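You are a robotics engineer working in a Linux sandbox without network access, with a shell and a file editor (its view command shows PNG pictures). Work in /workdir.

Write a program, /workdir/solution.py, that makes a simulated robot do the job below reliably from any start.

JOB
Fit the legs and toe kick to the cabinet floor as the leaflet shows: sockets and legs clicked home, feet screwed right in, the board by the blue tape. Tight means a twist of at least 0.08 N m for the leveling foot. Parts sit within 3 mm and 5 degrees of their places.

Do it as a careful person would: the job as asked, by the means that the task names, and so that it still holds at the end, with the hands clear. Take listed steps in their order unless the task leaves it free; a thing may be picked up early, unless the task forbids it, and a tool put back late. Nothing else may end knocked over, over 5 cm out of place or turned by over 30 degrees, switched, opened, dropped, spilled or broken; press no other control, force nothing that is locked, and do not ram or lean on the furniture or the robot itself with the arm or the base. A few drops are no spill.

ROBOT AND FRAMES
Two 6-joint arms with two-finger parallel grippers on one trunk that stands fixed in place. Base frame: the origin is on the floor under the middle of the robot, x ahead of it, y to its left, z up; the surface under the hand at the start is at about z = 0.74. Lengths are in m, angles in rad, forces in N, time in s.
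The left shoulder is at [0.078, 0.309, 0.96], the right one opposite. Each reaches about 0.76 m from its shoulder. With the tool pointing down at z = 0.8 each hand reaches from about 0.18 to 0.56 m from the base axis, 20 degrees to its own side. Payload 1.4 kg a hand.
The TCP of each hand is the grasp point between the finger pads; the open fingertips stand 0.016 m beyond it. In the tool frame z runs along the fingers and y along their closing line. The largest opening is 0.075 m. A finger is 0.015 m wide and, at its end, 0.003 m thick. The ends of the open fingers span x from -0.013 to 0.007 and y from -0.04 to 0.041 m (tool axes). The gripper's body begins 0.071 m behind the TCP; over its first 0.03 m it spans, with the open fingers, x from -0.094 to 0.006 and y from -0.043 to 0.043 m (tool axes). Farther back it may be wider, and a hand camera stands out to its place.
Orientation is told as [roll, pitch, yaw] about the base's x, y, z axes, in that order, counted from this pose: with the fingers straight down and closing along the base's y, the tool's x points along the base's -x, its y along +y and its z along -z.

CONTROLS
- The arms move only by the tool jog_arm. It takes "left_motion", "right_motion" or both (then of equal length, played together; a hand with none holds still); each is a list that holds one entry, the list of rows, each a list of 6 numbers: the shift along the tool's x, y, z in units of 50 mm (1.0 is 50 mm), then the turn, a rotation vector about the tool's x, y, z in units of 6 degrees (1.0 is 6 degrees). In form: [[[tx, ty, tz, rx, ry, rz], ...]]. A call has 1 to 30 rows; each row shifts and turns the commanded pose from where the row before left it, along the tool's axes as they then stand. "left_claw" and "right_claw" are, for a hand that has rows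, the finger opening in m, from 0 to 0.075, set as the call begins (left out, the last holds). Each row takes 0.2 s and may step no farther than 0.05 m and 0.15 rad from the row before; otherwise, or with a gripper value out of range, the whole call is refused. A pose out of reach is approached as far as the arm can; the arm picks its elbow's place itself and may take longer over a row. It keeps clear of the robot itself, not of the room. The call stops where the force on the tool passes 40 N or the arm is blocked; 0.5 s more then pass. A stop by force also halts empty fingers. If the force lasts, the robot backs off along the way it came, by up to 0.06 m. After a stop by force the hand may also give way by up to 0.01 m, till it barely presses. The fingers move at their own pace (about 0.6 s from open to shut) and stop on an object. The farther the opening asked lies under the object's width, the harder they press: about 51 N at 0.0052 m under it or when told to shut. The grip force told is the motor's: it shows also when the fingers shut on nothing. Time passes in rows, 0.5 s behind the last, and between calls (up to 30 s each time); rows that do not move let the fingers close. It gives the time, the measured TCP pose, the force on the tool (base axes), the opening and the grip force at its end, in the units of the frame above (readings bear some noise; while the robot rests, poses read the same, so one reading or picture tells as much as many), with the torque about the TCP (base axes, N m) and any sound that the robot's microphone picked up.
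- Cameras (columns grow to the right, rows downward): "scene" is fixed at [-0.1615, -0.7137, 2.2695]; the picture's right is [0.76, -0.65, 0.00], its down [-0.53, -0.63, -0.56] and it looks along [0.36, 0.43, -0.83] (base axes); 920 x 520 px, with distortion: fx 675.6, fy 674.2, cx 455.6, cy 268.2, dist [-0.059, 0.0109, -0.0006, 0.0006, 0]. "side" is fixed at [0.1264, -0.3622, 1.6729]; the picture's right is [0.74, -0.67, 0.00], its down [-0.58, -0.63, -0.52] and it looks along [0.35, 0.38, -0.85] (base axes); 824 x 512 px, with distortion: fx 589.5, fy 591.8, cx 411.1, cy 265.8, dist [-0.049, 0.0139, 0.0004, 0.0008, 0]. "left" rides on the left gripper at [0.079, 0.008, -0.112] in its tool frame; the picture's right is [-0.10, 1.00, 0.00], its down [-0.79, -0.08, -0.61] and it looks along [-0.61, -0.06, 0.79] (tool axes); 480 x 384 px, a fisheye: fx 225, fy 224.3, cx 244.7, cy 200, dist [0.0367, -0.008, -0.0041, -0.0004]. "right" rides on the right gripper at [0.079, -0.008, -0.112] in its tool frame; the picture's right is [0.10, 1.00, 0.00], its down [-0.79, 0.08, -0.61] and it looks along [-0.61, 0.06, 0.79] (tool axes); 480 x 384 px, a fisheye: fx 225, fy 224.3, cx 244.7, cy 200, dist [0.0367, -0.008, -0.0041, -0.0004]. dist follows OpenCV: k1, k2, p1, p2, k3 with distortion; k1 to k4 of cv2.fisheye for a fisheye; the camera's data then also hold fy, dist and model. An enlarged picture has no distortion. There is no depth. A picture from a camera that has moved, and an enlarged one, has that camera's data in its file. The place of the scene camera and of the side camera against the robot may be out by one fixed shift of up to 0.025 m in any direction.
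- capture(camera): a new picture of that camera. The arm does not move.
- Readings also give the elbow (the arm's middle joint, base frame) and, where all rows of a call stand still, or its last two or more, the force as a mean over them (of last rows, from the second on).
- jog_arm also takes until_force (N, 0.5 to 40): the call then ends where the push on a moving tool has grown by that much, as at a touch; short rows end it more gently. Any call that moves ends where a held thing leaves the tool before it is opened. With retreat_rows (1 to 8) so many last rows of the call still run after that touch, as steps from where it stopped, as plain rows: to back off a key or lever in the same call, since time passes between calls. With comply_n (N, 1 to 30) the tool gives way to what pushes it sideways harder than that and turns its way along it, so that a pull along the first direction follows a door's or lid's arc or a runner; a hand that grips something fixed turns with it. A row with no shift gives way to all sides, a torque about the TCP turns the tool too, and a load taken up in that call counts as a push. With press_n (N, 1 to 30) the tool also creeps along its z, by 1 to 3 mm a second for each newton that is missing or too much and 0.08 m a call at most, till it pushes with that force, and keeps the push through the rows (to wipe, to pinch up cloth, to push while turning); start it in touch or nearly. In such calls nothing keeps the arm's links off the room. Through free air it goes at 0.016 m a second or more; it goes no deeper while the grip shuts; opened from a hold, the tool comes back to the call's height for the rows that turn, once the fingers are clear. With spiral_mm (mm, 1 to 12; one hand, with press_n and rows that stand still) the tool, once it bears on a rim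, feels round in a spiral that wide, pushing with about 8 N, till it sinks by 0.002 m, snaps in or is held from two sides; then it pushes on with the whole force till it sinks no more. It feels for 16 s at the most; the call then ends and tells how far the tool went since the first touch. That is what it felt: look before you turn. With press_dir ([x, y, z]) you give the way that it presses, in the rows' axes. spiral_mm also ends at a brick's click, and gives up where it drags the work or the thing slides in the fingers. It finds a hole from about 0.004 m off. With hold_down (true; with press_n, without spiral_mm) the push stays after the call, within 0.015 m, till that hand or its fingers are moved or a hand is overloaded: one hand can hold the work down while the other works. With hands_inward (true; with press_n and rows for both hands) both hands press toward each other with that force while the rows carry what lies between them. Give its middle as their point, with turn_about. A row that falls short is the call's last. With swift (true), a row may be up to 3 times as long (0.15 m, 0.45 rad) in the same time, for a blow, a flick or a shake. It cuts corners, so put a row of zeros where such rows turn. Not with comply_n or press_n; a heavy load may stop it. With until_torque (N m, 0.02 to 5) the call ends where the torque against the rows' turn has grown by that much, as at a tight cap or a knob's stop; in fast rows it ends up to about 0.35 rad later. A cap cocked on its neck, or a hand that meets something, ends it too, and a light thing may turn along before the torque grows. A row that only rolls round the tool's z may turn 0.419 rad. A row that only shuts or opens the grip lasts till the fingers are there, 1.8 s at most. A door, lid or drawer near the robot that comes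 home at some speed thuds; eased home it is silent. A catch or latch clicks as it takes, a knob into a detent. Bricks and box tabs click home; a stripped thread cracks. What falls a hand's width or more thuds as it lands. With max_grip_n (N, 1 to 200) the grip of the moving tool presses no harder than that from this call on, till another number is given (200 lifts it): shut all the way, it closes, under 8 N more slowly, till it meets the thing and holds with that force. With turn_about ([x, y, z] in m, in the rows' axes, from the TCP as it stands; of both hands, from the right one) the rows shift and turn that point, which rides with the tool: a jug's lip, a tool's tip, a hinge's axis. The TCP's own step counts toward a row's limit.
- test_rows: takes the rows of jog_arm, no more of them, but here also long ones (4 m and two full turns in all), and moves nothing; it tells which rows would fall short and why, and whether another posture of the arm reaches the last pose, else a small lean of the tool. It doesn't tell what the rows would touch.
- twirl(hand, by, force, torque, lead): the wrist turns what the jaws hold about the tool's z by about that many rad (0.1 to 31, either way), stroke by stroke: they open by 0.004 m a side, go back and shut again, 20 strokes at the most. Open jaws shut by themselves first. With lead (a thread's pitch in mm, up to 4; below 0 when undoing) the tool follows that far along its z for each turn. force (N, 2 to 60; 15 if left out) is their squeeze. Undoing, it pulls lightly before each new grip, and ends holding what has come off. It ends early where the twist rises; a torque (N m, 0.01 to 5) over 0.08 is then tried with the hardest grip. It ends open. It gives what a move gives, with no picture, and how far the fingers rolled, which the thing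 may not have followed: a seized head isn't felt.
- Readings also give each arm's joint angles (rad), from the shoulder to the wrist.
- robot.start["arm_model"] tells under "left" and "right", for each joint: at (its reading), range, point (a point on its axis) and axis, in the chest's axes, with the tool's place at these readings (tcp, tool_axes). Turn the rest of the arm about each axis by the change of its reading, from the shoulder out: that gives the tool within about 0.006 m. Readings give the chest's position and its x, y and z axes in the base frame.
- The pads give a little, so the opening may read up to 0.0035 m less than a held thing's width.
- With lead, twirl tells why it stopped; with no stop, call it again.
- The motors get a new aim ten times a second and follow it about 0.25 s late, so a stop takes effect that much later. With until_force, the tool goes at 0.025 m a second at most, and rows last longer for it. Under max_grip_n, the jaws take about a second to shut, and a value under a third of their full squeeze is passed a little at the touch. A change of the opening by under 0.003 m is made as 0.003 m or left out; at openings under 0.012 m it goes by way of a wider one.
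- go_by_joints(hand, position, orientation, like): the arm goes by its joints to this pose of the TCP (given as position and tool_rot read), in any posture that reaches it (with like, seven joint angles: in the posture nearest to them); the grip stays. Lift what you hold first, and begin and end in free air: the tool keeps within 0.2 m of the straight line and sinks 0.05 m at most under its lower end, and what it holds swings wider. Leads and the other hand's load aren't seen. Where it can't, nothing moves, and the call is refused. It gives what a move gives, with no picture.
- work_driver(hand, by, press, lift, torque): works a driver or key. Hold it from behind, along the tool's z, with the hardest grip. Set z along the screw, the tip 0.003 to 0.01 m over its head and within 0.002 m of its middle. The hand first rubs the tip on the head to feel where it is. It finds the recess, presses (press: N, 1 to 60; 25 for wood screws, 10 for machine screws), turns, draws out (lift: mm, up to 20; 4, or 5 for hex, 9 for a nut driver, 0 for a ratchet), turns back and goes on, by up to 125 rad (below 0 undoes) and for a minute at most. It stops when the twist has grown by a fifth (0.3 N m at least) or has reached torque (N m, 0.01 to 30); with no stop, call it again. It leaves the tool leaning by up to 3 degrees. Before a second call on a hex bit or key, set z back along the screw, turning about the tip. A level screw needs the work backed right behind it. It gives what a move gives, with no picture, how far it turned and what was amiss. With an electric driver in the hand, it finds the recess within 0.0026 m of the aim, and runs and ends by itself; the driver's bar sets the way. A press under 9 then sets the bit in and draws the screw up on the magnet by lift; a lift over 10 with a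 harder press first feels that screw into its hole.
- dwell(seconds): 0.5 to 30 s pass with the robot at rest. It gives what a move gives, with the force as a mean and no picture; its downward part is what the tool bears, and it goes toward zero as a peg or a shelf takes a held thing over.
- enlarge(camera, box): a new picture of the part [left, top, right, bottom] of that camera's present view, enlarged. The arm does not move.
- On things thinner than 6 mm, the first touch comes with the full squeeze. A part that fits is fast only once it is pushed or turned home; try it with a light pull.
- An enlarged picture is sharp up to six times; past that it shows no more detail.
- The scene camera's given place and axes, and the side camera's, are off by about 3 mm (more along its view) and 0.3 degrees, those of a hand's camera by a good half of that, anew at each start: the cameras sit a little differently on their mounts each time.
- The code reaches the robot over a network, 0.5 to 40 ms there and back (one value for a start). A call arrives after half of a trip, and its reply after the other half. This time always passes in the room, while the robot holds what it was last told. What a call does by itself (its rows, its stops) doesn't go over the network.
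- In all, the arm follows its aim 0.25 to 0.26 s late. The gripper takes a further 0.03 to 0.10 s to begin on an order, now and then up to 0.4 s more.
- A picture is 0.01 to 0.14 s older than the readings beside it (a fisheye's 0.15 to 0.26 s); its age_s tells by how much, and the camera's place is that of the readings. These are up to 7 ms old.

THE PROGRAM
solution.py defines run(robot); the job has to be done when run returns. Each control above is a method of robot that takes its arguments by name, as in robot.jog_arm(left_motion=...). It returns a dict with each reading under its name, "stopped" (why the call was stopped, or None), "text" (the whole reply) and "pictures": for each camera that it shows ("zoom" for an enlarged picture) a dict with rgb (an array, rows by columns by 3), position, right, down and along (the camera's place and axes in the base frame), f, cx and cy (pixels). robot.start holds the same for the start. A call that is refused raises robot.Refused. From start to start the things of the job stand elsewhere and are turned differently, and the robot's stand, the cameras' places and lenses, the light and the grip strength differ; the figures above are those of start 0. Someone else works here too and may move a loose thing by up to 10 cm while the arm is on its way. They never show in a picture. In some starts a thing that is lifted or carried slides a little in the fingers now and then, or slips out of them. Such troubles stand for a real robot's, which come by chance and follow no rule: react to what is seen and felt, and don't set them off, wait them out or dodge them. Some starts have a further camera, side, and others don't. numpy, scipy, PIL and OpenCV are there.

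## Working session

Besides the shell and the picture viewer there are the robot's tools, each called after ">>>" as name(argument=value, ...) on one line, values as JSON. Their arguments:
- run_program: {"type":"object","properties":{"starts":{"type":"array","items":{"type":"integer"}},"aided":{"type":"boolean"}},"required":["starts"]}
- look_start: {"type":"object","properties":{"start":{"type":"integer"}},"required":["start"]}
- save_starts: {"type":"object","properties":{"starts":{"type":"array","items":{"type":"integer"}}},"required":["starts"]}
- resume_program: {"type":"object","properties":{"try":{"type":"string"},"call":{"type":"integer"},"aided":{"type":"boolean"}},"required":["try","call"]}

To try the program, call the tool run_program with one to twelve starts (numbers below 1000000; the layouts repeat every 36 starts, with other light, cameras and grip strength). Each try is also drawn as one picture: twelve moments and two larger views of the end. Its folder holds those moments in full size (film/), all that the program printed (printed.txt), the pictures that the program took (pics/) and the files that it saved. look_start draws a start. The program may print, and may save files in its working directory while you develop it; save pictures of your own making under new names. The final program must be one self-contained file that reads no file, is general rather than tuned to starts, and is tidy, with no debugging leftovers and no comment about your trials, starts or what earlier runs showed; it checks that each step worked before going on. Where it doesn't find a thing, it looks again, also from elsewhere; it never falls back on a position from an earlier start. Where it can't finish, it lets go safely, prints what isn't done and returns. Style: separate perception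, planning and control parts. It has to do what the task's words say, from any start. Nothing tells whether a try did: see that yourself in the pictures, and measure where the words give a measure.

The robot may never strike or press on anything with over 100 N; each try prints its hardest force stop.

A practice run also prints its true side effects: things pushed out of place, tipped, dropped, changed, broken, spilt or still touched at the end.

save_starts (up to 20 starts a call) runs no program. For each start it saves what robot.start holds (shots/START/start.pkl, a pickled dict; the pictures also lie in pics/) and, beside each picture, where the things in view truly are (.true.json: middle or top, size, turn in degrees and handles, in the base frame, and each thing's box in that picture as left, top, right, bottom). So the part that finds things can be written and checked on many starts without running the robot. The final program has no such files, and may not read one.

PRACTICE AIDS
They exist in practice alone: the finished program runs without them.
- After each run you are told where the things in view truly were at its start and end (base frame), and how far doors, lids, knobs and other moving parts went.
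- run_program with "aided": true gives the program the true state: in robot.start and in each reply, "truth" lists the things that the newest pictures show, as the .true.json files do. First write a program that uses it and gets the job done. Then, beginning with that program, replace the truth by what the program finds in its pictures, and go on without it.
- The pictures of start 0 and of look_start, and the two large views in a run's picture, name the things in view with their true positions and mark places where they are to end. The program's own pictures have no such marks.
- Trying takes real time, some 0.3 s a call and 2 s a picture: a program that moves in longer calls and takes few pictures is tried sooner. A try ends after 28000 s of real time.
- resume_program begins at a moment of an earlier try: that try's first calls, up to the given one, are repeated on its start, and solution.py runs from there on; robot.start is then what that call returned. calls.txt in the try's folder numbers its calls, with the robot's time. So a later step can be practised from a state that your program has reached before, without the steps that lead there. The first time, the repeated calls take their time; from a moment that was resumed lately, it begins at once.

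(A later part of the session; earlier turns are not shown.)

```bash
cd /workdir && cat src/c_plan.py
```

```text
# ======================================================================================
# Planning
# ======================================================================================

SLACK = 0.08  # joint travel kept in reserve
ROUTE_GAP = 23 * MM  # room that a travelling arm wants, for it sags and cuts corners
HOVER = 30 * MM  # height from which a part is approached
CAMERA = np.array([79, 0, -112]) * MM  # about where the hand's camera sits in the tool frame


def grasp_pose(height, pitch, depth, spin=0.0):
    """The tool's pose in a part's frame when the pads touch it at that height, depth past the TCP."""
    return turn("z", spin) @ shift(0, 0, height) @ turn("y", -pitch) @ FINGERS_DOWN @ shift(1 * MM, 0, -depth)


class Grasps:
    """The ways to hold a shape. poses[hold, spin] is the tool's pose in the shape's frame.

    A hold fixes the band that is gripped and the pitch of the fingers against the shape's axis. A band is given by
    its height, its width, the depth of the pads' touch (all in millimetres) and an extra cost. A round shape may be
    taken and set down at any spin about its axis; for another, the spin is part of the hold.
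    """

    def __init__(self, shape, bands, pitches):
        holds = list(itertools.product(bands, pitches))
        poses = np.array([grasp_pose(height * MM, pitch * DEG, depth * MM, SPINS) for (height, _, depth, _), pitch in holds])
        widths, costs = np.array([(width * MM, extra) for (_, width, _, extra), _ in holds]).T
        if not shape.round:
            poses, costs, widths = poses.reshape(-1, 1, 4, 4), costs.repeat(len(SPINS)), widths.repeat(len(SPINS))
        free = []
        for pose, width in zip(poses[:, 0], widths):
            balls = hand_balls(width + 6 * MM)
            free.append((shape.distance(apply(pose, balls[:, :3])) - balls[:, 3]).min() > 1.5 * MM)
        self.poses, self.costs, self.widths = poses[free], costs[free], widths[free]
        self.blind = unit(place_of(self.poses[:, 0] @ shift(*CAMERA)) - shape.middle)[:, 2] > np.cos(15 * DEG)  # it hides its own place


SPINS = np.arange(0, 360, 15) * DEG
PITCHES = [-50, -40, -30, -20, -10, 0, 10, 20, 28, 36, 44, 50, 55, 59, 64]
SIDEWAYS = [-135, -120, -105, -90, -75, -60, 70, 80, 90, 105, 120, 130, 140, 150]
GRASPS = {
    SOCKET: Grasps(SOCKET, [(33, 42, 6, 0), (36, 42, 9, 0.3), (16, 54, 10, 5)], PITCHES + SIDEWAYS + [180]),
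    FOOT: Grasps(FOOT, [(31.5, 50.5, 5, 0), (33, 50.5, 11, 1.5), (12, 22, 10, 5)], PITCHES + SIDEWAYS + [180]),
    LEG: Grasps(LEG, [(64, 32, 4, -0.6), (52, 32, 4, -0.8), (66, 32, 7, 0.2), (54, 32, 7, 0.1), (36, 32, 7, 0.3), (15, 32, 7, 0.6),
                      (60, 32, 12, 3), (28, 32, 12, 3)], PITCHES + SIDEWAYS),
    CLIP: Grasps(CLIP, [(11.5, 51, 7, -1.2), (14, 51, 7, 0), (9, 51, 7, 1), (15, 51, 11, 2.5)], PITCHES + SIDEWAYS + [-145, 160]),
}
STAGES = [(x, y) for x in (-100, -50, 0, 50, 100) for y in (-85, -20, 45)] + [(-165, 0), (165, 0)]
WIDE_STAGES = [(-60, -45), (60, -45), (-60, 35), (60, 35)]
BORES = {CLIP: (21.5 * MM, 18 * MM), SOCKET: (16.4 * MM, 43 * MM), FOOT: (15.7 * MM, 38 * MM), LEG: (11.5 * MM, 80 * MM)}
BOARD_OPENING, LEAVING_OPENING = 60 * MM, 38 * MM
HANDLING = 4.0  # cost of setting a part down and taking it again


def squared(thing):
    """The pose of a thing; a round one that is not upright is spun so that its y axis is level."""
    axis = thing.pose[:3, 2]
    if not thing.shape.round or abs(axis[2]) > 0.97:
        return thing.pose
    return shift(*place_of(thing.pose)) @ turn("z", np.arctan2(axis[1], axis[0])) @ turn("y", np.arccos(axis[2]))


def spun_like(pose, model):
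    """The pose, spun about its z axis to come as near as it can to the model's orientation."""
    result = moved(model, np.r_[0, 0, 0, turn_between(model[:3, 2], pose[:3, 2])])
    result[:3, 3] = place_of(pose)
    return result


@dataclass
class Load:
    """A thing in the hand, with its pose in the tool frame."""
    thing: Thing
    seat: np.ndarray
    width: float


@dataclass
class Move:
    """One hand takes a thing by a grasp and brings it to the goal: its home, or else a stage on the way."""
    cost: float
    arm: object
    thing: Thing
    grasp: np.ndarray
    width: float
    goal: np.ndarray
    final: bool


def opening_for(width, tight=False):
    return min(WIDEST, width + (10 if tight else 20) * MM)


PARKED = np.array([-1.0, -0.15, 1.8, 1.25, np.pi / 2, 0.0])


def link_balls(linkage, joints):
    """Centres and radii of balls along the forearm and the wrist."""
    places = linkage.joint_places(joints)
    shares = np.array([(1, 0, 0), (0.75, 0.25, 0), (0.5, 0.5, 0), (0.25, 0.75, 0), (0, 1, 0), (0, 0, 1)])
    return shares @ places, np.full(len(shares), 42 * MM)


class Planner:
    def __init__(self, world, arms):
        self.world, self.arms = world, arms
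        self.random = np.random.default_rng(1)

    def clearance(self, arm, joints, opening, without=(), load=None, limit=40 * MM, alone=False):
        """For each row of joints, the least gap between the arm, with its load, and everything else.

        If it is to work alone, the other arm is thought to be parked.
        """
        tools = arm.linkage.true_pose(joints)
        balls = hand_balls(opening)
        balls[len(FINGER_BALLS) * 2:, 3] += 4 * MM
        if load:
            edges = load.thing.shape.edges[:, :3]
            balls = np.vstack([balls, np.pad(apply(load.seat, edges[::1 + len(edges) // 150]), ((0, 0), (0, 1)))])
        links, link_radii = link_balls(arm.linkage, joints)
        points = np.concatenate([apply(tools, balls[:, :3]), links], 1)
        radii = np.broadcast_to(np.r_[balls[:, 3], link_radii], points.shape[:2])
        heights = points[..., 2] - radii
        gaps = np.clip(heights - self.world.ground, np.minimum(heights - TABLE_Z, 3 * MM), limit)
        low, high = points.min((0, 1)), points.max((0, 1))
        for thing in self.world.things(without):
            corners = apply(thing.pose, thing.shape.corners)
            start, end = corners.min(0) - limit - 45 * MM, corners.max(0) + limit + 45 * MM
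            if (start < high).all() and (end > low).all():
                near = ((points > start) & (points < end)).all(-1)
                gap = thing.shape.distance(apply(inverse(thing.pose), points[near])) - radii[near]
                gaps[near] = np.minimum(gaps[near], gap)
        gaps = gaps.min(1)
        hand = slice(2 * len(FINGER_BALLS) - 1, -len(link_radii))
        for other in self.arms:
            joints_now = joints if other is arm else (PARKED if alone and not other.load else other.joints)[None]
            elbow, base = other.linkage.joint_places(joints_now)[:, :1], other.linkage.base
            bodies = base - [0, 0, 0.05] + np.linspace(0, 1, 5)[:, None] * (elbow - base + [0, 0, 0.05])
            if other is not arm:
                other_hand = apply(other.linkage.true_pose(joints_now), np.vstack([BODY_BALLS[[1, 10, 12, 14, 19], :3], np.zeros(3)]))
                bodies = np.concatenate([bodies, link_balls(other.linkage, joints_now)[0], other_hand], 1)
            mine = hand if other is arm else slice(hand.start, None)
            distances = np.linalg.norm(points[:, mine, None] - bodies[:, None], axis=-1) - radii[:, mine, None]
            distances[..., :2] -= 22 * MM  # the shoulder is stouter than the links
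            gaps = np.minimum(gaps, distances.min((1, 2)) - 50 * MM)
        return gaps

    def pose_costs(self, arm, tools, opening, rise, without=(), reserve=1.0):
        """Cost of having the tool at each pose and going straight up from it; infinite where that can't be.

        A plan keeps the whole reserve of joint travel and room; a move that is under way may use some of it up.
        """
        joints = arm.linkage.read_joints(np.stack([tools, shift(0, 0, rise / 2) @ tools, shift(0, 0, rise) @ tools]))
        room = arm.linkage.slack(joints).min(0)
        costs, able = np.full(room.shape, np.inf), (room > reserve * SLACK) & (tools[..., 2, 2] < -0.3)
        if able.any():
            joints = joints[:, able]
            gaps = self.clearance(arm, joints.reshape(-1, 6), opening, without, limit=12 * MM, alone=True).reshape(3, -1).min(0)
            bend = joints[..., 2].min(0) - Linkage.BEND
            lean = np.arccos(-tools[able][:, 2, 2].clip(-1, 1))
            awkward = (6 * np.maximum(0.35 - room[able], 0) ** 2 + 8 * np.maximum(0.8 - bend, 0) ** 2 + 80 * np.maximum(0.45 - bend, 0) ** 2
                       + 0.1 * joints[0, :, 5] ** 2 + 0.5 * (joints[0, :, 4] - np.pi / 2) ** 2 + (lean / (40 * DEG)) ** 2)
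            costs[able] = np.where(gaps > (3 * reserve - 1.5) * MM, awkward + ((12 * MM - gaps) / (6 * MM)) ** 2, np.inf)
        return costs

    def roomy_costs(self, arm, tools, width, rise, without=(), reserve=1.0):
        """Costs of tool poses round a thing of that width, and the opening that goes with each."""
        openings = np.array([opening_for(width), opening_for(width, tight=True)])
        costs = np.array([self.pose_costs(arm, tools, opening, rise, without, reserve) for opening in openings])
        costs[1] += 1.5
        return costs.min(0), openings[costs.argmin(0)]

    @staticmethod
    def press_costs(arm, tools, home):
        """Cost of pressing a part home with the tool at each pose: the soft wrist needs travel in hand for that."""
        joints = arm.linkage.read_joints(tools)
        gives = Linkage.MOTOR_GIVE * arm.linkage.torques(joints, -28 * UP, place_of(inverse(tools) @ home))
        return 60 * np.maximum((np.abs(gives) - arm.linkage.room(joints, gives))[..., 3:].max(-1) + 0.01, 0)

    def grasp_costs(self, arm, thing, pose, rise, tight=False):
        """Cost of each hold and spin on the thing, were it at the pose."""
        grasps = GRASPS[thing.shape]
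        costs = np.full(grasps.poses.shape[:2], np.inf)
        for width in np.unique(grasps.widths):
            rows = grasps.widths == width
            tools = pose @ grasps.poses[rows]
            costs[rows] = (self.roomy_costs(arm, tools, width, rise, [thing])[0] if tight else
                           self.pose_costs(arm, tools, opening_for(width), rise, [thing]))
        middle = apply(pose, thing.shape.middle)
        sights = place_of(pose @ grasps.poses @ shift(*CAMERA)).reshape(-1, 3) - middle
        return costs + 15 * (ROBOT_BEAM.entry(middle, sights, -15 * MM) < 1).reshape(costs.shape)

    def stages(self, thing, lying=False):
        """Free poses on the panel in which a part can be set down."""
        shape, poses = thing.shape, []
        if shape is BOARD:
            return [level(self.world.panel.pose, PANEL_Z)]
        rests = [rest for rest in shape.rests if 1 < lean_of(rest) < 3] if lying else shape.rests[:1]
        yaws = np.arange(0, 360, 30 if lying else 360 if shape.round else 45) * DEG
        for spot, rest, yaw in itertools.product(WIDE_STAGES if lying else STAGES, rests, yaws):
            pose = shape.resting(apply(self.world.panel.pose, np.r_[spot, 0] * MM), PANEL_Z, rest, yaw)
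            points = apply(pose, shape.corners)
            if all(other.shape.distance(apply(inverse(other.pose), points)).min() > 20 * MM
                   for other in self.world.things([thing, self.world.panel])):
                poses.append(pose)
        return poses

    def next_move(self, things, home, shuffle=0.0):
        """The first move on the cheapest way of one of the things to the home pose, by up to three stages; None if there is none.

        Costs are shaken by the shuffle, so that another way is tried after a setback.
        """
        sample_part, shape = things[0], things[0].shape
        grasps = GRASPS[shape]

        def table(thing, pose, rise, tight=False):
            costs = np.array([self.grasp_costs(arm, thing, pose, rise, tight) for arm in self.arms])
            return costs + shuffle * (self.random.random(costs.shape) + self.random.random(costs.shape[:2] + (1,)))

        takes = np.array([table(thing, squared(thing), HOVER, True) for thing in things]) + grasps.costs[:, None]
        goals = [home]
        fits = table(sample_part, home, DEPTH[shape] + 20 * MM, True)
        if shape in CLICKING:
            fits += [self.press_costs(arm, home @ grasps.poses, home) for arm in self.arms]
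        puts = [fits.min(-1) + grasps.blind * DEPTH[shape] / (15 * MM)]
        ahead = [1.5 * puts[0]]
        for lying in (False, True):
            if (takes.min(-1)[:, None] + ahead).min() < HANDLING * (1.5 + lying):
                break
            stages = self.stages(sample_part, lying)
            goals += stages
            puts += [table(sample_part, pose, HOVER).min(-1) + lying for pose in stages]
            ahead = np.array([1.5 * puts[0]] + [np.inf + put for put in puts[1:]])
            for _ in range(3):
                onward = (np.array(puts) + grasps.costs + ahead.min(0)).min((1, 2))
                ahead[1:] = (np.array(puts) + HANDLING + onward[:, None, None])[1:]
        totals = takes + np.min(ahead, 0)[..., None]
        if np.isinf(totals.min()):
            return None
        which, side, hold, spin = np.unravel_index(totals.argmin(), totals.shape)
        goal = np.array(ahead)[:, side, hold].argmin()
        things[which].pose = squared(things[which])
        return Move(totals.min(), self.arms[side], things[which], grasps.poses[hold, spin], grasps.widths[hold], goals[goal], goal == 0)

    def spin_for(self, arm, goal, rise, pressed=False):
        """The goal pose of the arm's load, spun as suits the arm best, and the opening with which to let go there."""
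        load = arm.load
        goals = goal @ turn("z", np.arange(0, 360, 5 if load.thing.shape.round else 360) * DEG)
        costs, openings = self.roomy_costs(arm, goals @ inverse(load.seat), load.width, rise, reserve=0.0)
        if pressed:
            costs += self.press_costs(arm, goals @ inverse(load.seat), goal)
        if np.isinf(costs.min()):
            raise Setback(f"the {load.thing.shape.name} sits awry in the hand")
        return goals[costs.argmin()], openings[costs.argmin()]

    def resting_place(self, arm):
        """The stage on which the arm can best set its load down."""
        load, spins = arm.load, turn("z", SPINS if arm.load.thing.shape.round else np.zeros(1))
        for lying in (False, True):
            stages = self.stages(load.thing, lying)
            costs = [self.roomy_costs(arm, stage @ spins @ inverse(load.seat), load.width, 22 * MM, reserve=0.3)[0].min()
                     for stage in stages]
            if np.isfinite(costs).any():
                return stages[np.argmin(costs)]
        raise Setback(f"there is no place to set the {load.thing.shape.name} down")

    def stroke(self, foot):
        """The arm, the grasp at the start and the angle of the longest clockwise stroke on a fitted foot."""
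        step, best = 5 * DEG, (-np.inf,)
        spins = -np.arange(0, 4 * np.pi - 1e-6, step)
        for arm, pitch in itertools.product(self.arms, np.arange(-20, 41, 5) * DEG):
< truncated lines 274-307 >
..., thing.shape.corners) for share in (0.5, 1)])
                gap = min(other.shape.distance(apply(inverse(other.pose), points)).min() for other in self.world.things([thing]))
                costs = (sum(self.pose_costs(arm, poses, 0.0, 25 * MM, [thing]) for poses in (tools, shift(*draw) @ tools))
                         + 300 * max(8 * MM - gap, 0) - 30 * length + 4 * abs(aside) + short / MM + self.random.random(len(tools)))
                if costs.min() < best[0]:
                    best = costs.min(), thing, arm, tools[costs.argmin()], draw
        if len(best) == 1:
            raise Setback(f"a {things[0].shape.name} is out of reach")
        return best[1:]

    def panel_pull(self, board=None):
        """An arm, the pose in which its shut fingers hook the panel, and the shift that draws the panel nearer.

        That brings the board's place well within reach, and makes room to stand a board that has to be drawn out of its stand.
        None where the panel is near enough as it lies, or may not move any more.
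        """
        panel = self.world.panel
        across = panel.pose[:3, 1]
        far = min((place_of(self.world.home(BOARD, None)) - arm.linkage.base for arm in self.arms), key=np.linalg.norm) @ across
        wanted = max(far - 0.505, 54 * MM - self.board_gap(board) if board else 0.0)
        allowed = 38 * MM - np.linalg.norm(place_of(panel.pose) - self.world.panel_origin)
        others = np.vstack([apply(thing.pose, thing.shape.edges[:, :3])
                            for thing in self.world.things([panel, *self.world.fitted.values()])])
        lengths = [length for length in np.arange(min(wanted, allowed), 8 * MM, -5 * MM)
                   if PANEL.distance(apply(inverse(shift(*-length * across) @ panel.pose), others)).min() > 8 * MM]
        best = (np.inf,)
        for arm in self.arms if lengths else ():
            bearing = np.arctan2(*(apply(panel.pose, np.array([0, 0.135, 0])) - arm.linkage.base)[1::-1])
            choices = np.array(list(itertools.product((-12, 0, 12), (145, 149, 153, 157), range(10, 56, 5), range(-90, 91, 30))))
            along, behind, pitch, roll = (choices * [MM, MM, DEG, DEG]).T
            tips = place_of(panel.pose @ shift(along, behind, -12 * MM))
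            tools = shift(*tips.T) @ turn("z", bearing) @ turn("y", -pitch) @ FINGERS_DOWN @ shift(*-FINGERTIP) @ turn("z", roll)
            costs = self.pose_costs(arm, tools, 0.0, 25 * MM) + 100 * (behind - 0.145) + (pitch / (25 * DEG)) ** 2 + 40 * np.abs(along)
            if costs.min() < best[0]:
                best = costs.min(), arm, tools[costs.argmin()], -lengths[0] * across
        return best[1:] or None

    def board_move(self, board):
        """The board's move, and the skewed grasp with which it is first taken; None if it is out of reach.

        Far out, the fingers can't stand parallel to the board: it is pinched askew, between the tip of one finger
        and the pad of the other, and swings into line.
        """
        best, balls, home = (np.inf,), hand_balls(BOARD_OPENING), self.world.home(BOARD, None)
        skews, leans = np.arange(-40, 41, 2) * DEG, np.arange(-8, 8.1, 1) * DEG
        depths = np.interp(np.abs(skews), [0, 20 * DEG], [30 * MM, 23 * MM])  # of the lower fingertip under the board's top
        pivots = shift(0, 0, 88 * MM - depths / 2)
        inward = shift(0, 0, (depths * np.cos(skews) - 12 * MM * np.abs(np.sin(skews))) / 2 - FINGERTIP[2])
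        holds = itertools.product(self.arms, np.arange(-120, 121, 30) * MM, (0, np.pi), np.arange(-20, 61, 10) * DEG)
        for arm, along, spin, pitch in holds:
            hand = shift(along, 0, 0) @ grasp_pose(0, pitch, 0, spin)
            grasps, pinches = pivots @ hand @ inward, pivots @ turn("x", skews) @ hand @ inward
            takes = self.pose_costs(arm, board.pose @ pinches, BOARD_OPENING, 30 * MM, [board]) + np.abs(skews) / (3 * DEG)
            takes[(BOARD.distance(apply(pinches, balls[:, :3])) - balls[:, 3]).min(1) < 4 * MM] = np.inf
            if np.isfinite(takes.min()):
                grasp, goals = grasps[takes.argmin()], home @ turn("x", leans)
                puts = self.pose_costs(arm, goals @ grasp, LEAVING_OPENING, DEPTH[BOARD] + 8 * MM, [board]) + (leans / (2 * DEG)) ** 2
                cost = puts.min() + takes.min() + (along / (35 * MM)) ** 2 + (pitch / (25 * DEG)) ** 2 + self.random.random() / 2
                if cost < best[0]:
                    best = cost, Move(cost, arm, board, grasp, 12 * MM, goals[puts.argmin()], True), pinches[takes.argmin()]
        return best[1:] or None

    def board_lean(self, arm):
        """The least lean against its home with which the arm can put in the board that it holds."""
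        leans = turn("x", np.arange(-8, 8.1, 0.5) * DEG)
        tools = self.world.home(BOARD, None) @ leans @ inverse(arm.load.seat)
        costs = self.pose_costs(arm, tools, LEAVING_OPENING, DEPTH[BOARD] + 8 * MM, reserve=0.5) + (leans[:, 2, 1] / (1.5 * DEG)) ** 2
        if np.isinf(costs.min()):
            raise Setback("the board sits awry in the hand")
        return leans[costs.argmin()]

    def board_gap(self, board):
        return PANEL.distance(apply(inverse(self.world.panel.pose) @ board.pose, BOARD.edges[:, :3])).min()

    def board_shift(self, board):
        """The shift that brings a board from its stand to the free strip of table along the panel."""
        outward = board.pose[:3, 1] * np.sign(board.pose[:3, 1] @ self.world.panel.pose[:3, 1])
        return -np.clip((self.board_gap(board) + 24 * MM) / 2, 29 * MM, 45 * MM) * outward

    def end_holds(self, board):
        """Two arms, each with its pose in the board's frame: one pinches an end of the board and the other presses on the other end.

        The pinch comes from the side with upright pads, so that it can't tilt the board, however skewed it is. The shut
        fingers that press lie right across their end.
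        """
        pinches, touches, overlap = [], [], 12 * MM
        for arm in self.arms:
            side, near = np.sign([board.pose[1, 0] * arm.linkage.base[1], apply(inverse(board.pose), arm.linkage.base)[1]])
            edge = shift(side * 205 * MM, -near * 6 * MM, 66 * MM)

            def cheapest(tools, opening, costs):
                costs = costs + sum(self.pose_costs(arm, pose @ tools, opening, 28 * MM, [board], reserve=0.7)
                                    for pose in (board.pose, shift(*self.board_shift(board)) @ board.pose))
                return costs.min(), (arm, tools[costs.argmin()])

            skew, pitch, spin = np.array(list(itertools.product(range(0, 41, 2), range(44, 73, 4), (0, 180)))).T * DEG
            middle = shift(-side * overlap, near * (6 * MM + overlap * np.sin(skew) / 2) / np.cos(skew), 0)
            tools = edge @ turn("z", side * near * skew) @ middle @ turn("y", side * pitch) @ turn("z", spin) @ FINGERS_DOWN
            pinches.append(cheapest(tools @ shift(*-FINGERTIP), BOARD_OPENING, (skew / (12 * DEG)) ** 2))
            lean, toe = np.array(list(itertools.product(range(30, 66, 5), (4, 8, 12)))).T * DEG
            tools = edge @ turn("x", -near * lean) @ turn("y", side * toe) @ turn("z", (1 - side) * np.pi / 2) @ FINGERS_DOWN
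            touches.append(cheapest(tools @ shift(-7 * MM, 0, -4 * MM), 0.0, (toe / (8 * DEG)) ** 2))
        (first, pinch), (second, touch) = min(zip(pinches, touches[::-1]), key=lambda pair: pair[0][0] + pair[1][0])
        if np.isinf(first + second):
            raise Setback("the hands can't reach the board's ends")
        return pinch, touch

    def ring_touch(self, arm, hole):
        """The pose, in the frame of a clip's home, in which the arm's shut fingertips touch the back of its ring; None if there is none."""
        home = self.world.home(CLIP, hole)
        choices = np.array(list(itertools.product((0, -15, 15), range(-45, 46, 15), range(20, 71, 10), range(-120, 121, 30))))
        side, heading, pitch, roll = choices.T * DEG
        tools = turn("z", np.pi / 2 + heading) @ turn("y", -pitch) @ FINGERS_DOWN @ turn("z", roll)
        corners = apply(tools, SHUT_TIPS)
        weights = np.exp(corners[..., 1:2] / MM)
        tips = (weights * corners).sum(1) / weights.sum(1)
        tools = turn("z", side) @ shift(*(np.array([0, -25.5, 12]) * MM - tips).T) @ tools
        touched = [self.world.fitted.get((shape, hole)) for shape in (SOCKET, CLIP)]
        costs = (self.pose_costs(arm, home @ shift(0, -5 * MM, -6 * MM) @ tools, 0.0, 20 * MM)
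                 + self.pose_costs(arm, home @ shift(0, 3 * MM, -2 * MM) @ tools, 0.0, 0.0, touched)
                 + (side / (15 * DEG)) ** 2 + 0.3 * heading ** 2)
        return tools[costs.argmin()] if np.isfinite(costs.min()) else None

    def ring_touches(self):
        """Rounds in which both clips' rings are touched: in one by a hand each if that can be, else one after the other."""
        touches = {(arm, hole): touch for arm in self.arms for hole in CLIP_HOLES if (touch := self.ring_touch(arm, hole)) is not None}
        pairs = list(zip(self.arms, CLIP_HOLES))
        if all(pair in touches for pair in pairs):
            return [{pair: touches[pair] for pair in pairs}]
        return [{pair: touches[pair]} for hole in CLIP_HOLES for pair in [pair for pair in touches if pair[1] == hole][:1]]

    @staticmethod
    def above(arm, tool, rise):
        """The tool's pose, raised by as much of the rise as the arm can."""
        poses = shift(0, 0, np.linspace(0, rise, 12)) @ tool
        slack = arm.linkage.slack(arm.linkage.read_joints(poses))
        return poses[np.flatnonzero(slack >= min(SLACK / 2, slack[0]))[-1]]

    def way_up(self, arm, rise):
        """The pose to which the hand rises from where it is; at the end of the arm's reach its fingers lean outward on the way."""
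        tips = apply(arm.pose, FINGERTIP)
        axis = unit(np.cross(tips - arm.linkage.base, UP))
        leaned = [moved(arm.pose, np.r_[0, 0, 0, lean * axis], tips) for lean in np.arange(4, 21, 4) * DEG]
        tools = [arm.pose] + [tool for tool in leaned if arm.linkage.slack(arm.linkage.read_joints(tool)) > 0]
        return max((self.above(arm, tool, rise) for tool in tools), key=lambda tool: apply(tool, FINGERTIP)[2].round(5))

    def route(self, arm, goal, opening):
        """Joint angles along a free way from where the arm is to the goal's joint angles, with the gaps on it."""
        linkage, start = arm.linkage, arm.joints

        def lifted(joints, rise, pull):
            pose = linkage.forward(joints)
            inward = unit((linkage.base - place_of(pose)) * [1, 1, 0])
            for extra in np.arange(0, 0.13, 0.02):
                result = linkage.backward(shift(*(rise * UP + (pull + extra) * inward)) @ pose)
                if linkage.slack(result) > min(SLACK, linkage.slack(joints)):
                    return result
            return joints

        def stretch(first, last):
            length = np.linalg.norm(place_of(linkage.forward(first)) - place_of(linkage.forward(last)))
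            return np.linspace(first, last, 2 + int(np.abs(last - first).max() / 0.06 + 60 * length), endpoint=False)

        def weigh(vias):
            """By how much a way is too tight, its cost, its joint angles and its gaps. A load is carried low, in case it falls."""
            way = np.vstack([*map(stretch, [start, *vias], [*vias, goal]), goal])
            tools, gaps = linkage.forward(way), self.clearance(arm, way, opening, load=arm.load)
            steps = np.linalg.norm(twist_between(tools[:-1], tools[1:]) * [1, 1, 1, 0.12, 0.12, 0.12], axis=1)
            drops = np.maximum(place_of(tools[1:] @ arm.load.seat)[:, 2] - TABLE_Z - 50 * MM, 0) if arm.load else 0.0
            from_ends = np.minimum(np.cumsum(steps), steps.sum() - np.cumsum(steps))
            wanted = np.minimum(min(gaps[0], gaps[-1]) + from_ends / 3, ROUTE_GAP)
            nearness = ((40 * MM - gaps[1:]) / (9 * MM)) ** 2 + (np.maximum(wanted - gaps[1:], 0) / MM) ** 2
            tight = min(gaps[0] - 1.5 * MM, gaps[-1] - 1.5 * MM, 5 * MM) - gaps.min()
            return max(tight, 0), steps @ (1 + nearness + drops / (12 * MM)), way, gaps

        ways = [weigh([])]
        if ways[0][3].min() < 35 * MM:
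            lifts = [(0.02, 0), (0.045, 0), (0.08, 0), (0.13, 0), (0.08, 0.06), (0.16, 0.1)]
            ends = [[lifted(joints, *lift) for lift in lifts] for joints in (start, goal)]
            ways += [weigh([a, b]) for a, b in zip(*ends)] + [weigh([a]) for a in ends[0][:4] + ends[1][:4]]
            for _ in range(60):
                if min(way[0] for way in ways) == 0:
                    break
                a, b = (end[self.random.integers(len(lifts))] for end in ends)
                middle = np.clip((a + b) / 2 + self.random.normal(0, 0.35, 6), linkage.low(a) + SLACK, Linkage.HIGH - SLACK)
                ways.append(weigh([a, middle, b]))
        tight, _, way, gaps = min(ways, key=lambda way: way[:2])
        if tight > 8 * MM:
            raise Setback(f"the {arm.side} arm has no free way")
        return way, gaps

    def viewpoint(self, arm, point, distance, bearing=0.0, slant=25 * DEG, roll=0.0, hiders=(), alone=True):
        """Joint angles from which the hand's camera shows the point clear of the fingers and of the hiders.

        The sight should run outward from the shoulder, turned by the bearing and slanted from the vertical.
        """
        outward = np.arctan2(*(point - arm.linkage.base)[1::-1])
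        wishes = np.array([bearing, slant, roll, distance])
        offsets = np.array(list(itertools.product(np.arange(-60, 61, 15) * DEG, np.arange(-24, 49, 8) * DEG,
                                                  np.arange(-40, 41, 20) * DEG, distance * np.array([-0.3, -0.15, 0, 0.15, 0.3, 0.5]))))
        bearings, slants, rolls, distances = (wishes + offsets).T
        cameras = (shift(*point) @ turn("z", outward + bearings) @ turn("y", -slants) @ FINGERS_DOWN @ turn("z", np.pi / 2 + rolls)
                   @ shift(0, 0, -distances) @ turn("x", -22 * DEG))
        joints = arm.linkage.read_joints(cameras @ inverse(arm.mount))
        costs = ((offsets / [45 * DEG, 20 * DEG, 40 * DEG, 0.25 * distance]) ** 2).sum(1)
        costs += 25 * np.maximum(Linkage.BEND + 0.75 - joints[:, 2], 0) ** 2
        for thing in [*hiders, self.world.fixtures[0]]:
            local = inverse(thing.pose)
            costs += 10 * (thing.shape.entry(apply(local, point), (place_of(cameras) - point) @ thing.pose[:3, :3], -10 * MM) < 1)
        able = np.flatnonzero(arm.linkage.slack(joints) > 1.5 * SLACK)
        able = able[np.argsort(costs[able])[:150]]
        if len(able):
            gaps = self.clearance(arm, joints[able], WIDEST, load=arm.load, alone=alone)
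            if gaps.max() > 25 * MM:
                best = able[np.argmax(gaps > 25 * MM)]
                return costs[best], joints[best]
        return np.inf, None
```

```bash
cd /workdir && cat src/d_act.py
```

```text
# ======================================================================================
# Control
# ======================================================================================


def jog(ways, **options):
    """Send the motors' aim of one arm, or of both at once, through poses. Returns why it stopped early, if it did."""
    for arm, poses in ways.items():
        steps = inverse(np.array([arm.aim, *poses[:-1]])) @ np.array(poses)
        rows = np.c_[place_of(steps) / (50 * MM), rotation_vector(steps) / (6 * DEG)]
        options[f"{arm.side}_motion"] = [rows.round(6).tolist()]
    reply = next(iter(ways)).call("jog_arm", **options)
    for arm, poses in ways.items():
        arm.note(reply)
        arm.aim = arm.read_pose if reply["stopped"] else poses[-1]
    return reply["stopped"]


class Arm:
    """Moves one arm and reads its senses. aim is the pose that its motors were last told."""

    def __init__(self, robot, side):
        self.robot, self.side, self.linkage = robot, side, Linkage(side)
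        self.load, self.clicks, self.pops, self.stalls = None, 0, 0, 0
        self.note(robot.start)
        self.aim, self.lag, self.bend = self.read_pose, np.zeros(6), np.zeros(6)
        picture = robot.capture(camera=side)["pictures"][side]
        self.mount = inverse(self.read_pose) @ picture_pose(picture)
        self.lens = View(picture, self.linkage, self.mount, self.width)

    def call(self, control, **arguments):
        try:
            return getattr(self.robot, control)(**arguments)
        except self.robot.Refused as refusal:
            raise Setback(f"the robot refused a call ({refusal})") from refusal

    def note(self, reply):
        def reading(name):
            return reply.get(f"{self.side}_{name}")

        self.read_pose = shift(*reading("position"))
        self.read_pose[:3, :3] = Rotation.from_euler("xyz", reading("tool_rot")).as_matrix() @ FINGERS_DOWN[:3, :3]
        self.force, self.torque = np.array(reading("mean force") or reading("force")), np.array(reading("wrist_torque"))
        self.width, self.joints = reading("width"), self.linkage.backward(self.read_pose)
        snaps, pops = (str(reply.get("heard")).count(sound) for sound in ("snap", "pop"))
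        self.clicks, self.pops = self.clicks + snaps - pops, self.pops + pops

    @property
    def pose(self):
        return self.linkage.true_pose(self.joints - self.bend)

    def play(self, poses, claw=None, rest=2, **options):
        """Send the motors' aim through these poses, a row each. Returns why it stopped early, if it did."""
        corners = [self.aim, *map(self.linkage.within_reach, poses)]
        poses = [pose for start, end in zip(corners, corners[1:]) for pose in between(start, end, 45 * MM, 0.145)] or [self.aim]
        poses += poses[-1:] * rest
        if claw is not None:
            options[f"{self.side}_claw"] = float(np.clip(claw, 0, WIDEST))
        for first in range(0, len(poses), 30):
            if stopped := jog({self: poses[first:first + 30]}, **options):
                return stopped
        return None

    def glide(self, aim, step=12 * MM, **options):
        """Take the motors' aim straight to a new one."""
        return self.play(between(self.aim, aim, step, 5 * step), **options)

    def reading_at(self, pose):
        return self.linkage.forward(self.linkage.read_joints(pose))

    def steer(self, pose, step=12 * MM, dip=0.0, **options):
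        """Move by as much as the tool is off the pose, whatever lies between the motors' aim and their reading.

        With a dip the tool comes down from at least that far above, so that the joints' friction has the same sense each time.
        """
        aim = moved(self.aim, twist_between(self.read_pose, self.reading_at(pose)))
        if not dip:
            return self.glide(aim, step, **options)
        above = shift(0, 0, max(dip, self.aim[2, 3] - aim[2, 3] - 3 * MM)) @ aim
        return self.play(between(self.aim, above, step, 5 * step) + between(above, aim, step, 5 * step), **options)

    def tare(self):
        """Take note of the motors' lag while the tool touches nothing. A great one means that the robot has given up the aim."""
        if np.linalg.norm(place_of(self.aim) - place_of(self.read_pose)) > 10 * MM:
            self.aim = self.read_pose
        self.lag = twist_between(self.read_pose, self.aim)

    def aim_for(self, pose, push, point, lag):
        """The aim with which the hand is at a pose while it pushes with a point of its tool frame.

        It leads by as much as the joints give; the push is cut down where the wrist has no room for that.
        """
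        linkage = self.linkage
        joints = linkage.read_joints(pose)
        torques = linkage.torques(joints, push, point)
        torques *= np.clip((linkage.room(joints, torques) / (linkage.MOTOR_GIVE * np.abs(torques) + 1e-9))[3:].min(), 0, 1)
        self.bend = linkage.LINK_GIVE * torques
        return moved(linkage.forward(joints + linkage.MOTOR_GIVE * torques + self.bend), lag)

    def bear(self, poses, pushes, point, lags, **options):
        """Lead the hand through poses while it pushes with a point of its tool frame."""
        aims = [self.aim_for(pose, push, point, lag) for pose, push, lag in zip(poses, pushes, lags)]
        return self.play(between(self.aim, aims[0], (3 + np.linalg.norm(pushes[0]) / 5) * MM, 4 * DEG) + aims[1:], **options)

    def relax(self):
        """Take the push off whatever the hand bears on."""
        for _ in range(2):
            aim, self.bend = moved(self.linkage.forward(self.joints - self.bend), self.lag), np.zeros(6)
            self.glide(aim, step=8 * MM, rest=0)

    def grip(self, force=200):
        self.play([], claw=0.0, rest=4, max_grip_n=force)

    def holds(self, width):
        return -4.5 * MM < self.width - width < 3 * MM

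    def body(self):
        """The arm as things that may stand in the other camera's way."""
        links = link_balls(self.linkage, self.joints)[0]
        return [Thing(HAND, self.pose)] + [Thing(LINK, shift(*centre)) for centre in links]

    def travel(self, way, gaps, claw=None):
        """Follow a row of joint angles, slowly where the gaps are small. Returns whether the tool got to its end."""
        self.tare()
        poses = self.linkage.forward(way)
        twists = twist_between(poses[:-1], poses[1:])
        lengths = np.maximum(np.linalg.norm(twists[:, :3], axis=1), 0.25 * np.linalg.norm(twists[:, 3:], axis=1))
        rows = np.r_[0, np.cumsum(lengths / np.clip(0.8 * np.minimum(gaps[:-1], gaps[1:]), 8 * MM, 30 * MM))]
        marks = np.linspace(0, rows[-1], 2 + int(rows[-1]))[1:]
        poses = self.linkage.forward(np.stack([np.interp(marks, rows, angles) for angles in way.T], -1))
        roomy = np.minimum(np.interp(marks, rows, gaps), 35 * MM).argmax()  # before that, moving fingers might meet something
        first = roomy if claw is not None and (claw < self.width - 3 * MM or claw > self.width + 3 * MM and gaps[0] < 5 * MM) else 0
        stopped = first and self.play(poses[:first], rest=0) or self.play(poses[first:], claw)
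        self.stalls = 0 if np.linalg.norm(place_of(poses[-1]) - place_of(self.read_pose)) < 15 * MM else self.stalls + 1
        if stopped:
            raise Setback(f"the {self.side} arm did not get through ({stopped})")
        return not self.stalls

    def unwind(self, joints):
        """Go by the joints to a posture, for an arm that no longer follows its rows."""
        pose, self.stalls = self.linkage.forward(joints), 0
        angles = Rotation.from_matrix((pose @ inverse(FINGERS_DOWN))[:3, :3]).as_euler("xyz")
        self.note(self.call("go_by_joints", hand=self.side, position=place_of(pose).tolist(), orientation=angles.tolist(),
                            like=np.insert(joints, 2, 0).tolist()))
        self.aim = self.read_pose

    def view(self, point=None, radius=0.0):
        """The whole picture of the hand's camera, or an enlarged one round a point."""
        if point is None:
            return View(self.call("capture", camera=self.side)["pictures"][self.side], self.linkage, self.mount, self.width)
        local = apply(inverse(self.linkage.camera_pose(self.joints, self.mount)), point)
        half = np.clip(radius * self.lens.focal[0] / np.linalg.norm(local), 30, 150)
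        middle = np.clip(self.lens.pixels_of(local), half, self.lens.size - half)
        box = [int(round(side)) for side in (*(middle - half), *(middle + half))]
        return View(self.call("enlarge", camera=self.side, box=box)["pictures"]["zoom"], self.linkage, self.mount, self.width)


class Plunge:
    """A hand's straight way down from where it is. It pushes with a point that is given in its tool frame."""

    def __init__(self, arm, point, down=-UP):
        arm.tare()
        self.arm, self.point, self.down, self.start = arm, point, down, arm.pose

    @property
    def depth(self):
        return (apply(self.arm.pose, self.point) - apply(self.start, self.point)) @ self.down

    def go(self, depth, force=0.0, asides=np.zeros((1, 3)), **options):
        """Go to a depth and push on from there; shifts to the side come with the push that it takes to slide."""
        poses = shift(*(depth * self.down + asides).T) @ self.start
        return self.arm.bear(poses, force * (self.down + asides / (6 * MM)), self.point, [self.arm.lag] * len(poses), **options)

    def press(self, force, done=lambda: False):
        """Raise the push step by step, to that force or until it is done."""
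        for push in np.minimum(np.arange(5, force + 10, 5), force):
            if done() or self.go(self.depth, push):
                return

    def wiggle(self, force, radius):
        """Circle under a push, so that a part that bears on a rim or is wedged finds its way in."""
        share = np.linspace(0, 1, 22)[:, None]
        asides = radius * np.sin(np.pi * share) ** 0.7 * np.c_[np.cos(5 * np.pi * share), np.sin(5 * np.pi * share), 0 * share]
        self.go(self.depth, force, asides)
        self.go(self.depth, force)


class Nudge:
    """A hand's small and exact moves with a load, which allow for the sag and the friction of each joint."""

    TRIALS = np.array([0.5, 0.6, 0.8, 1.6, 1.6, 1.6]) * DEG * np.array(list(itertools.product((-1, 1), repeat=6)))

    def __init__(self, arm):
        """Learn both from a move of all joints to and fro in free air, in the senses that swing the load least."""
        linkage, corners = arm.linkage, apply(arm.load.seat, arm.load.thing.shape.corners)
        middle, lags = linkage.backward(arm.aim), []
        swings = apply(linkage.forward(middle + self.TRIALS), corners) - apply(arm.aim, corners)
        trial = self.TRIALS[np.linalg.norm(swings, axis=2).max(1).argmin()]
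        for sense in (1, -1, 0):
            arm.glide(linkage.forward(middle + sense * trial), step=3 * MM, rest=3)
            lags.append(linkage.backward(arm.aim) - arm.joints)
        self.arm, self.sag, self.friction = arm, (lags[0] + lags[1]) / 2, np.abs(lags[0] - lags[1]) / 2

    def to(self, goal, push=np.zeros(3)):
        """Bring the load to a pose, where it is to push so with its origin."""
        arm, linkage = self.arm, self.arm.linkage
        joints = linkage.read_joints(goal @ inverse(arm.load.seat))
        torques = linkage.torques(joints, push, place_of(arm.load.seat))
        arm.bend = linkage.LINK_GIVE * torques
        senses = np.clip((joints + arm.bend - arm.joints) / (0.03 * DEG), -1, 1)
        arm.glide(linkage.forward(joints + self.sag + self.friction * senses + linkage.MOTOR_GIVE * torques + arm.bend), step=3 * MM)


class Clamp:
    """Hands that move together while the fingertips of each press on something in a direction of their own."""

    def __init__(self, inwards):
        for arm in inwards:
            arm.tare()
        self.inwards, self.starts, self.state = inwards, {arm: arm.pose for arm in inwards}, np.zeros(5)

    @property
    def offset(self):
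        return self.state[:3]

    @property
    def closure(self):
        """By how much the hands have come nearer to each other."""
        return sum((apply(arm.pose, FINGERTIP) - apply(self.starts[arm], FINGERTIP)) @ inward for arm, inward in self.inwards.items())

    def go(self, offset, squeeze, lift=0.0, **options):
        """Shift both hands by an offset from their start, and press with these forces."""
        state = np.r_[offset, squeeze, lift]
        count = int(np.clip(np.abs((state - self.state) / [5 * MM, 5 * MM, 2 * MM, 2, 1]).max(), 4, 28))
        states, self.state = [*np.linspace(self.state, state, count + 1)[1:], state, state], state

        def aim(arm, inward, state):
            pose = shift(*state[:3]) @ self.starts[arm]
            return arm.linkage.within_reach(arm.aim_for(pose, state[3] * inward + state[4] * UP, FINGERTIP, arm.lag))

        if jog({arm: [aim(arm, inward, state) for state in states] for arm, inward in self.inwards.items()}, **options):
            raise Setback("the hands were stopped while they pressed on something")


class Crank:
    """A hand's clockwise swing round the axis of a foot's home, which is true to its camera's view at a few angles."""

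    def __init__(self, arm, home, grasp, sweep, height):
        arm.tare()
        self.arm, self.home, self.grasp, self.sweep = arm, home, grasp, sweep
        self.point = apply(inverse(grasp), FOOT_GRIP * UP)
        self.angle, self.height, self.push, self.twists = 0.0, height, 0.0, [0.05]
        self.marks = np.linspace(0, sweep, 2 + int(sweep / (45 * DEG)))
        self.lags = np.tile(arm.lag, (len(self.marks), 1))

    def tool(self, home, angle, height):
        return home @ shift(0, 0, height) @ turn("z", -angle) @ self.grasp

    def swing(self, angle, height=None, **options):
        """Swing to an angle, and to the grasp on a foot that stands that high over its home."""
        count, height = 2 + int(abs(angle - self.angle) / (8 * DEG)), self.height if height is None else height
        angles, heights = np.linspace((self.angle, self.height), (angle, height), count).T
        lags = np.stack([np.interp(angles, self.marks, column) for column in self.lags.T], -1)
        self.angle, self.height = angle, height
        if self.arm.bear(self.tool(self.home, angles, heights), [-self.push * UP] * count, self.point, lags, **options):
            raise Setback("the hand was stopped while it turned a foot")

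    def miss(self, home):
        """The twist by which the hand is off its place round a home that its camera shows there."""
        return twist_between(self.arm.read_pose, self.arm.reading_at(self.tool(home, self.angle, self.height)))

    def rehearse(self, see_home):
        """Swing with open fingers, and learn at each mark how the aim must differ from the plan."""
        for gain, index in itertools.product((1.0, 0.5), np.roll(range(len(self.marks)), -1)):
            self.swing(self.marks[index])
            self.lags[slice(index, None) if index and gain == 1 else index] += gain * self.miss(see_home())

    def stroke(self, steps, push):
        """Grip the foot, turn it by each of the steps under a push, let go and swing back. Notes the twist after each step."""
        first = self.angle
        self.arm.grip(12 + 1.5 * push)
        if not self.arm.holds(FOOT_WIDTH):
            raise Setback("the fingers missed the foot")
        self.push = push
        for step in steps:
            self.swing(self.angle + step, max(self.height - step * THREAD_PITCH / (2 * np.pi), 0), rest=0)
            self.twists.append(self.arm.torque[2])
        self.push = 0.0
        self.swing(self.angle - Linkage.MOTOR_GIVE[5] * max(self.twists[-1] - 0.08, 0), rest=0)
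        self.swing(self.angle, claw=opening_for(FOOT_WIDTH), rest=2)
        self.swing(first)

    @property
    def added_twist(self):
        """By how much the twist has lately stood over that of the free run."""
        return np.mean(self.twists[-2:]) - np.percentile(self.twists, 30)
```

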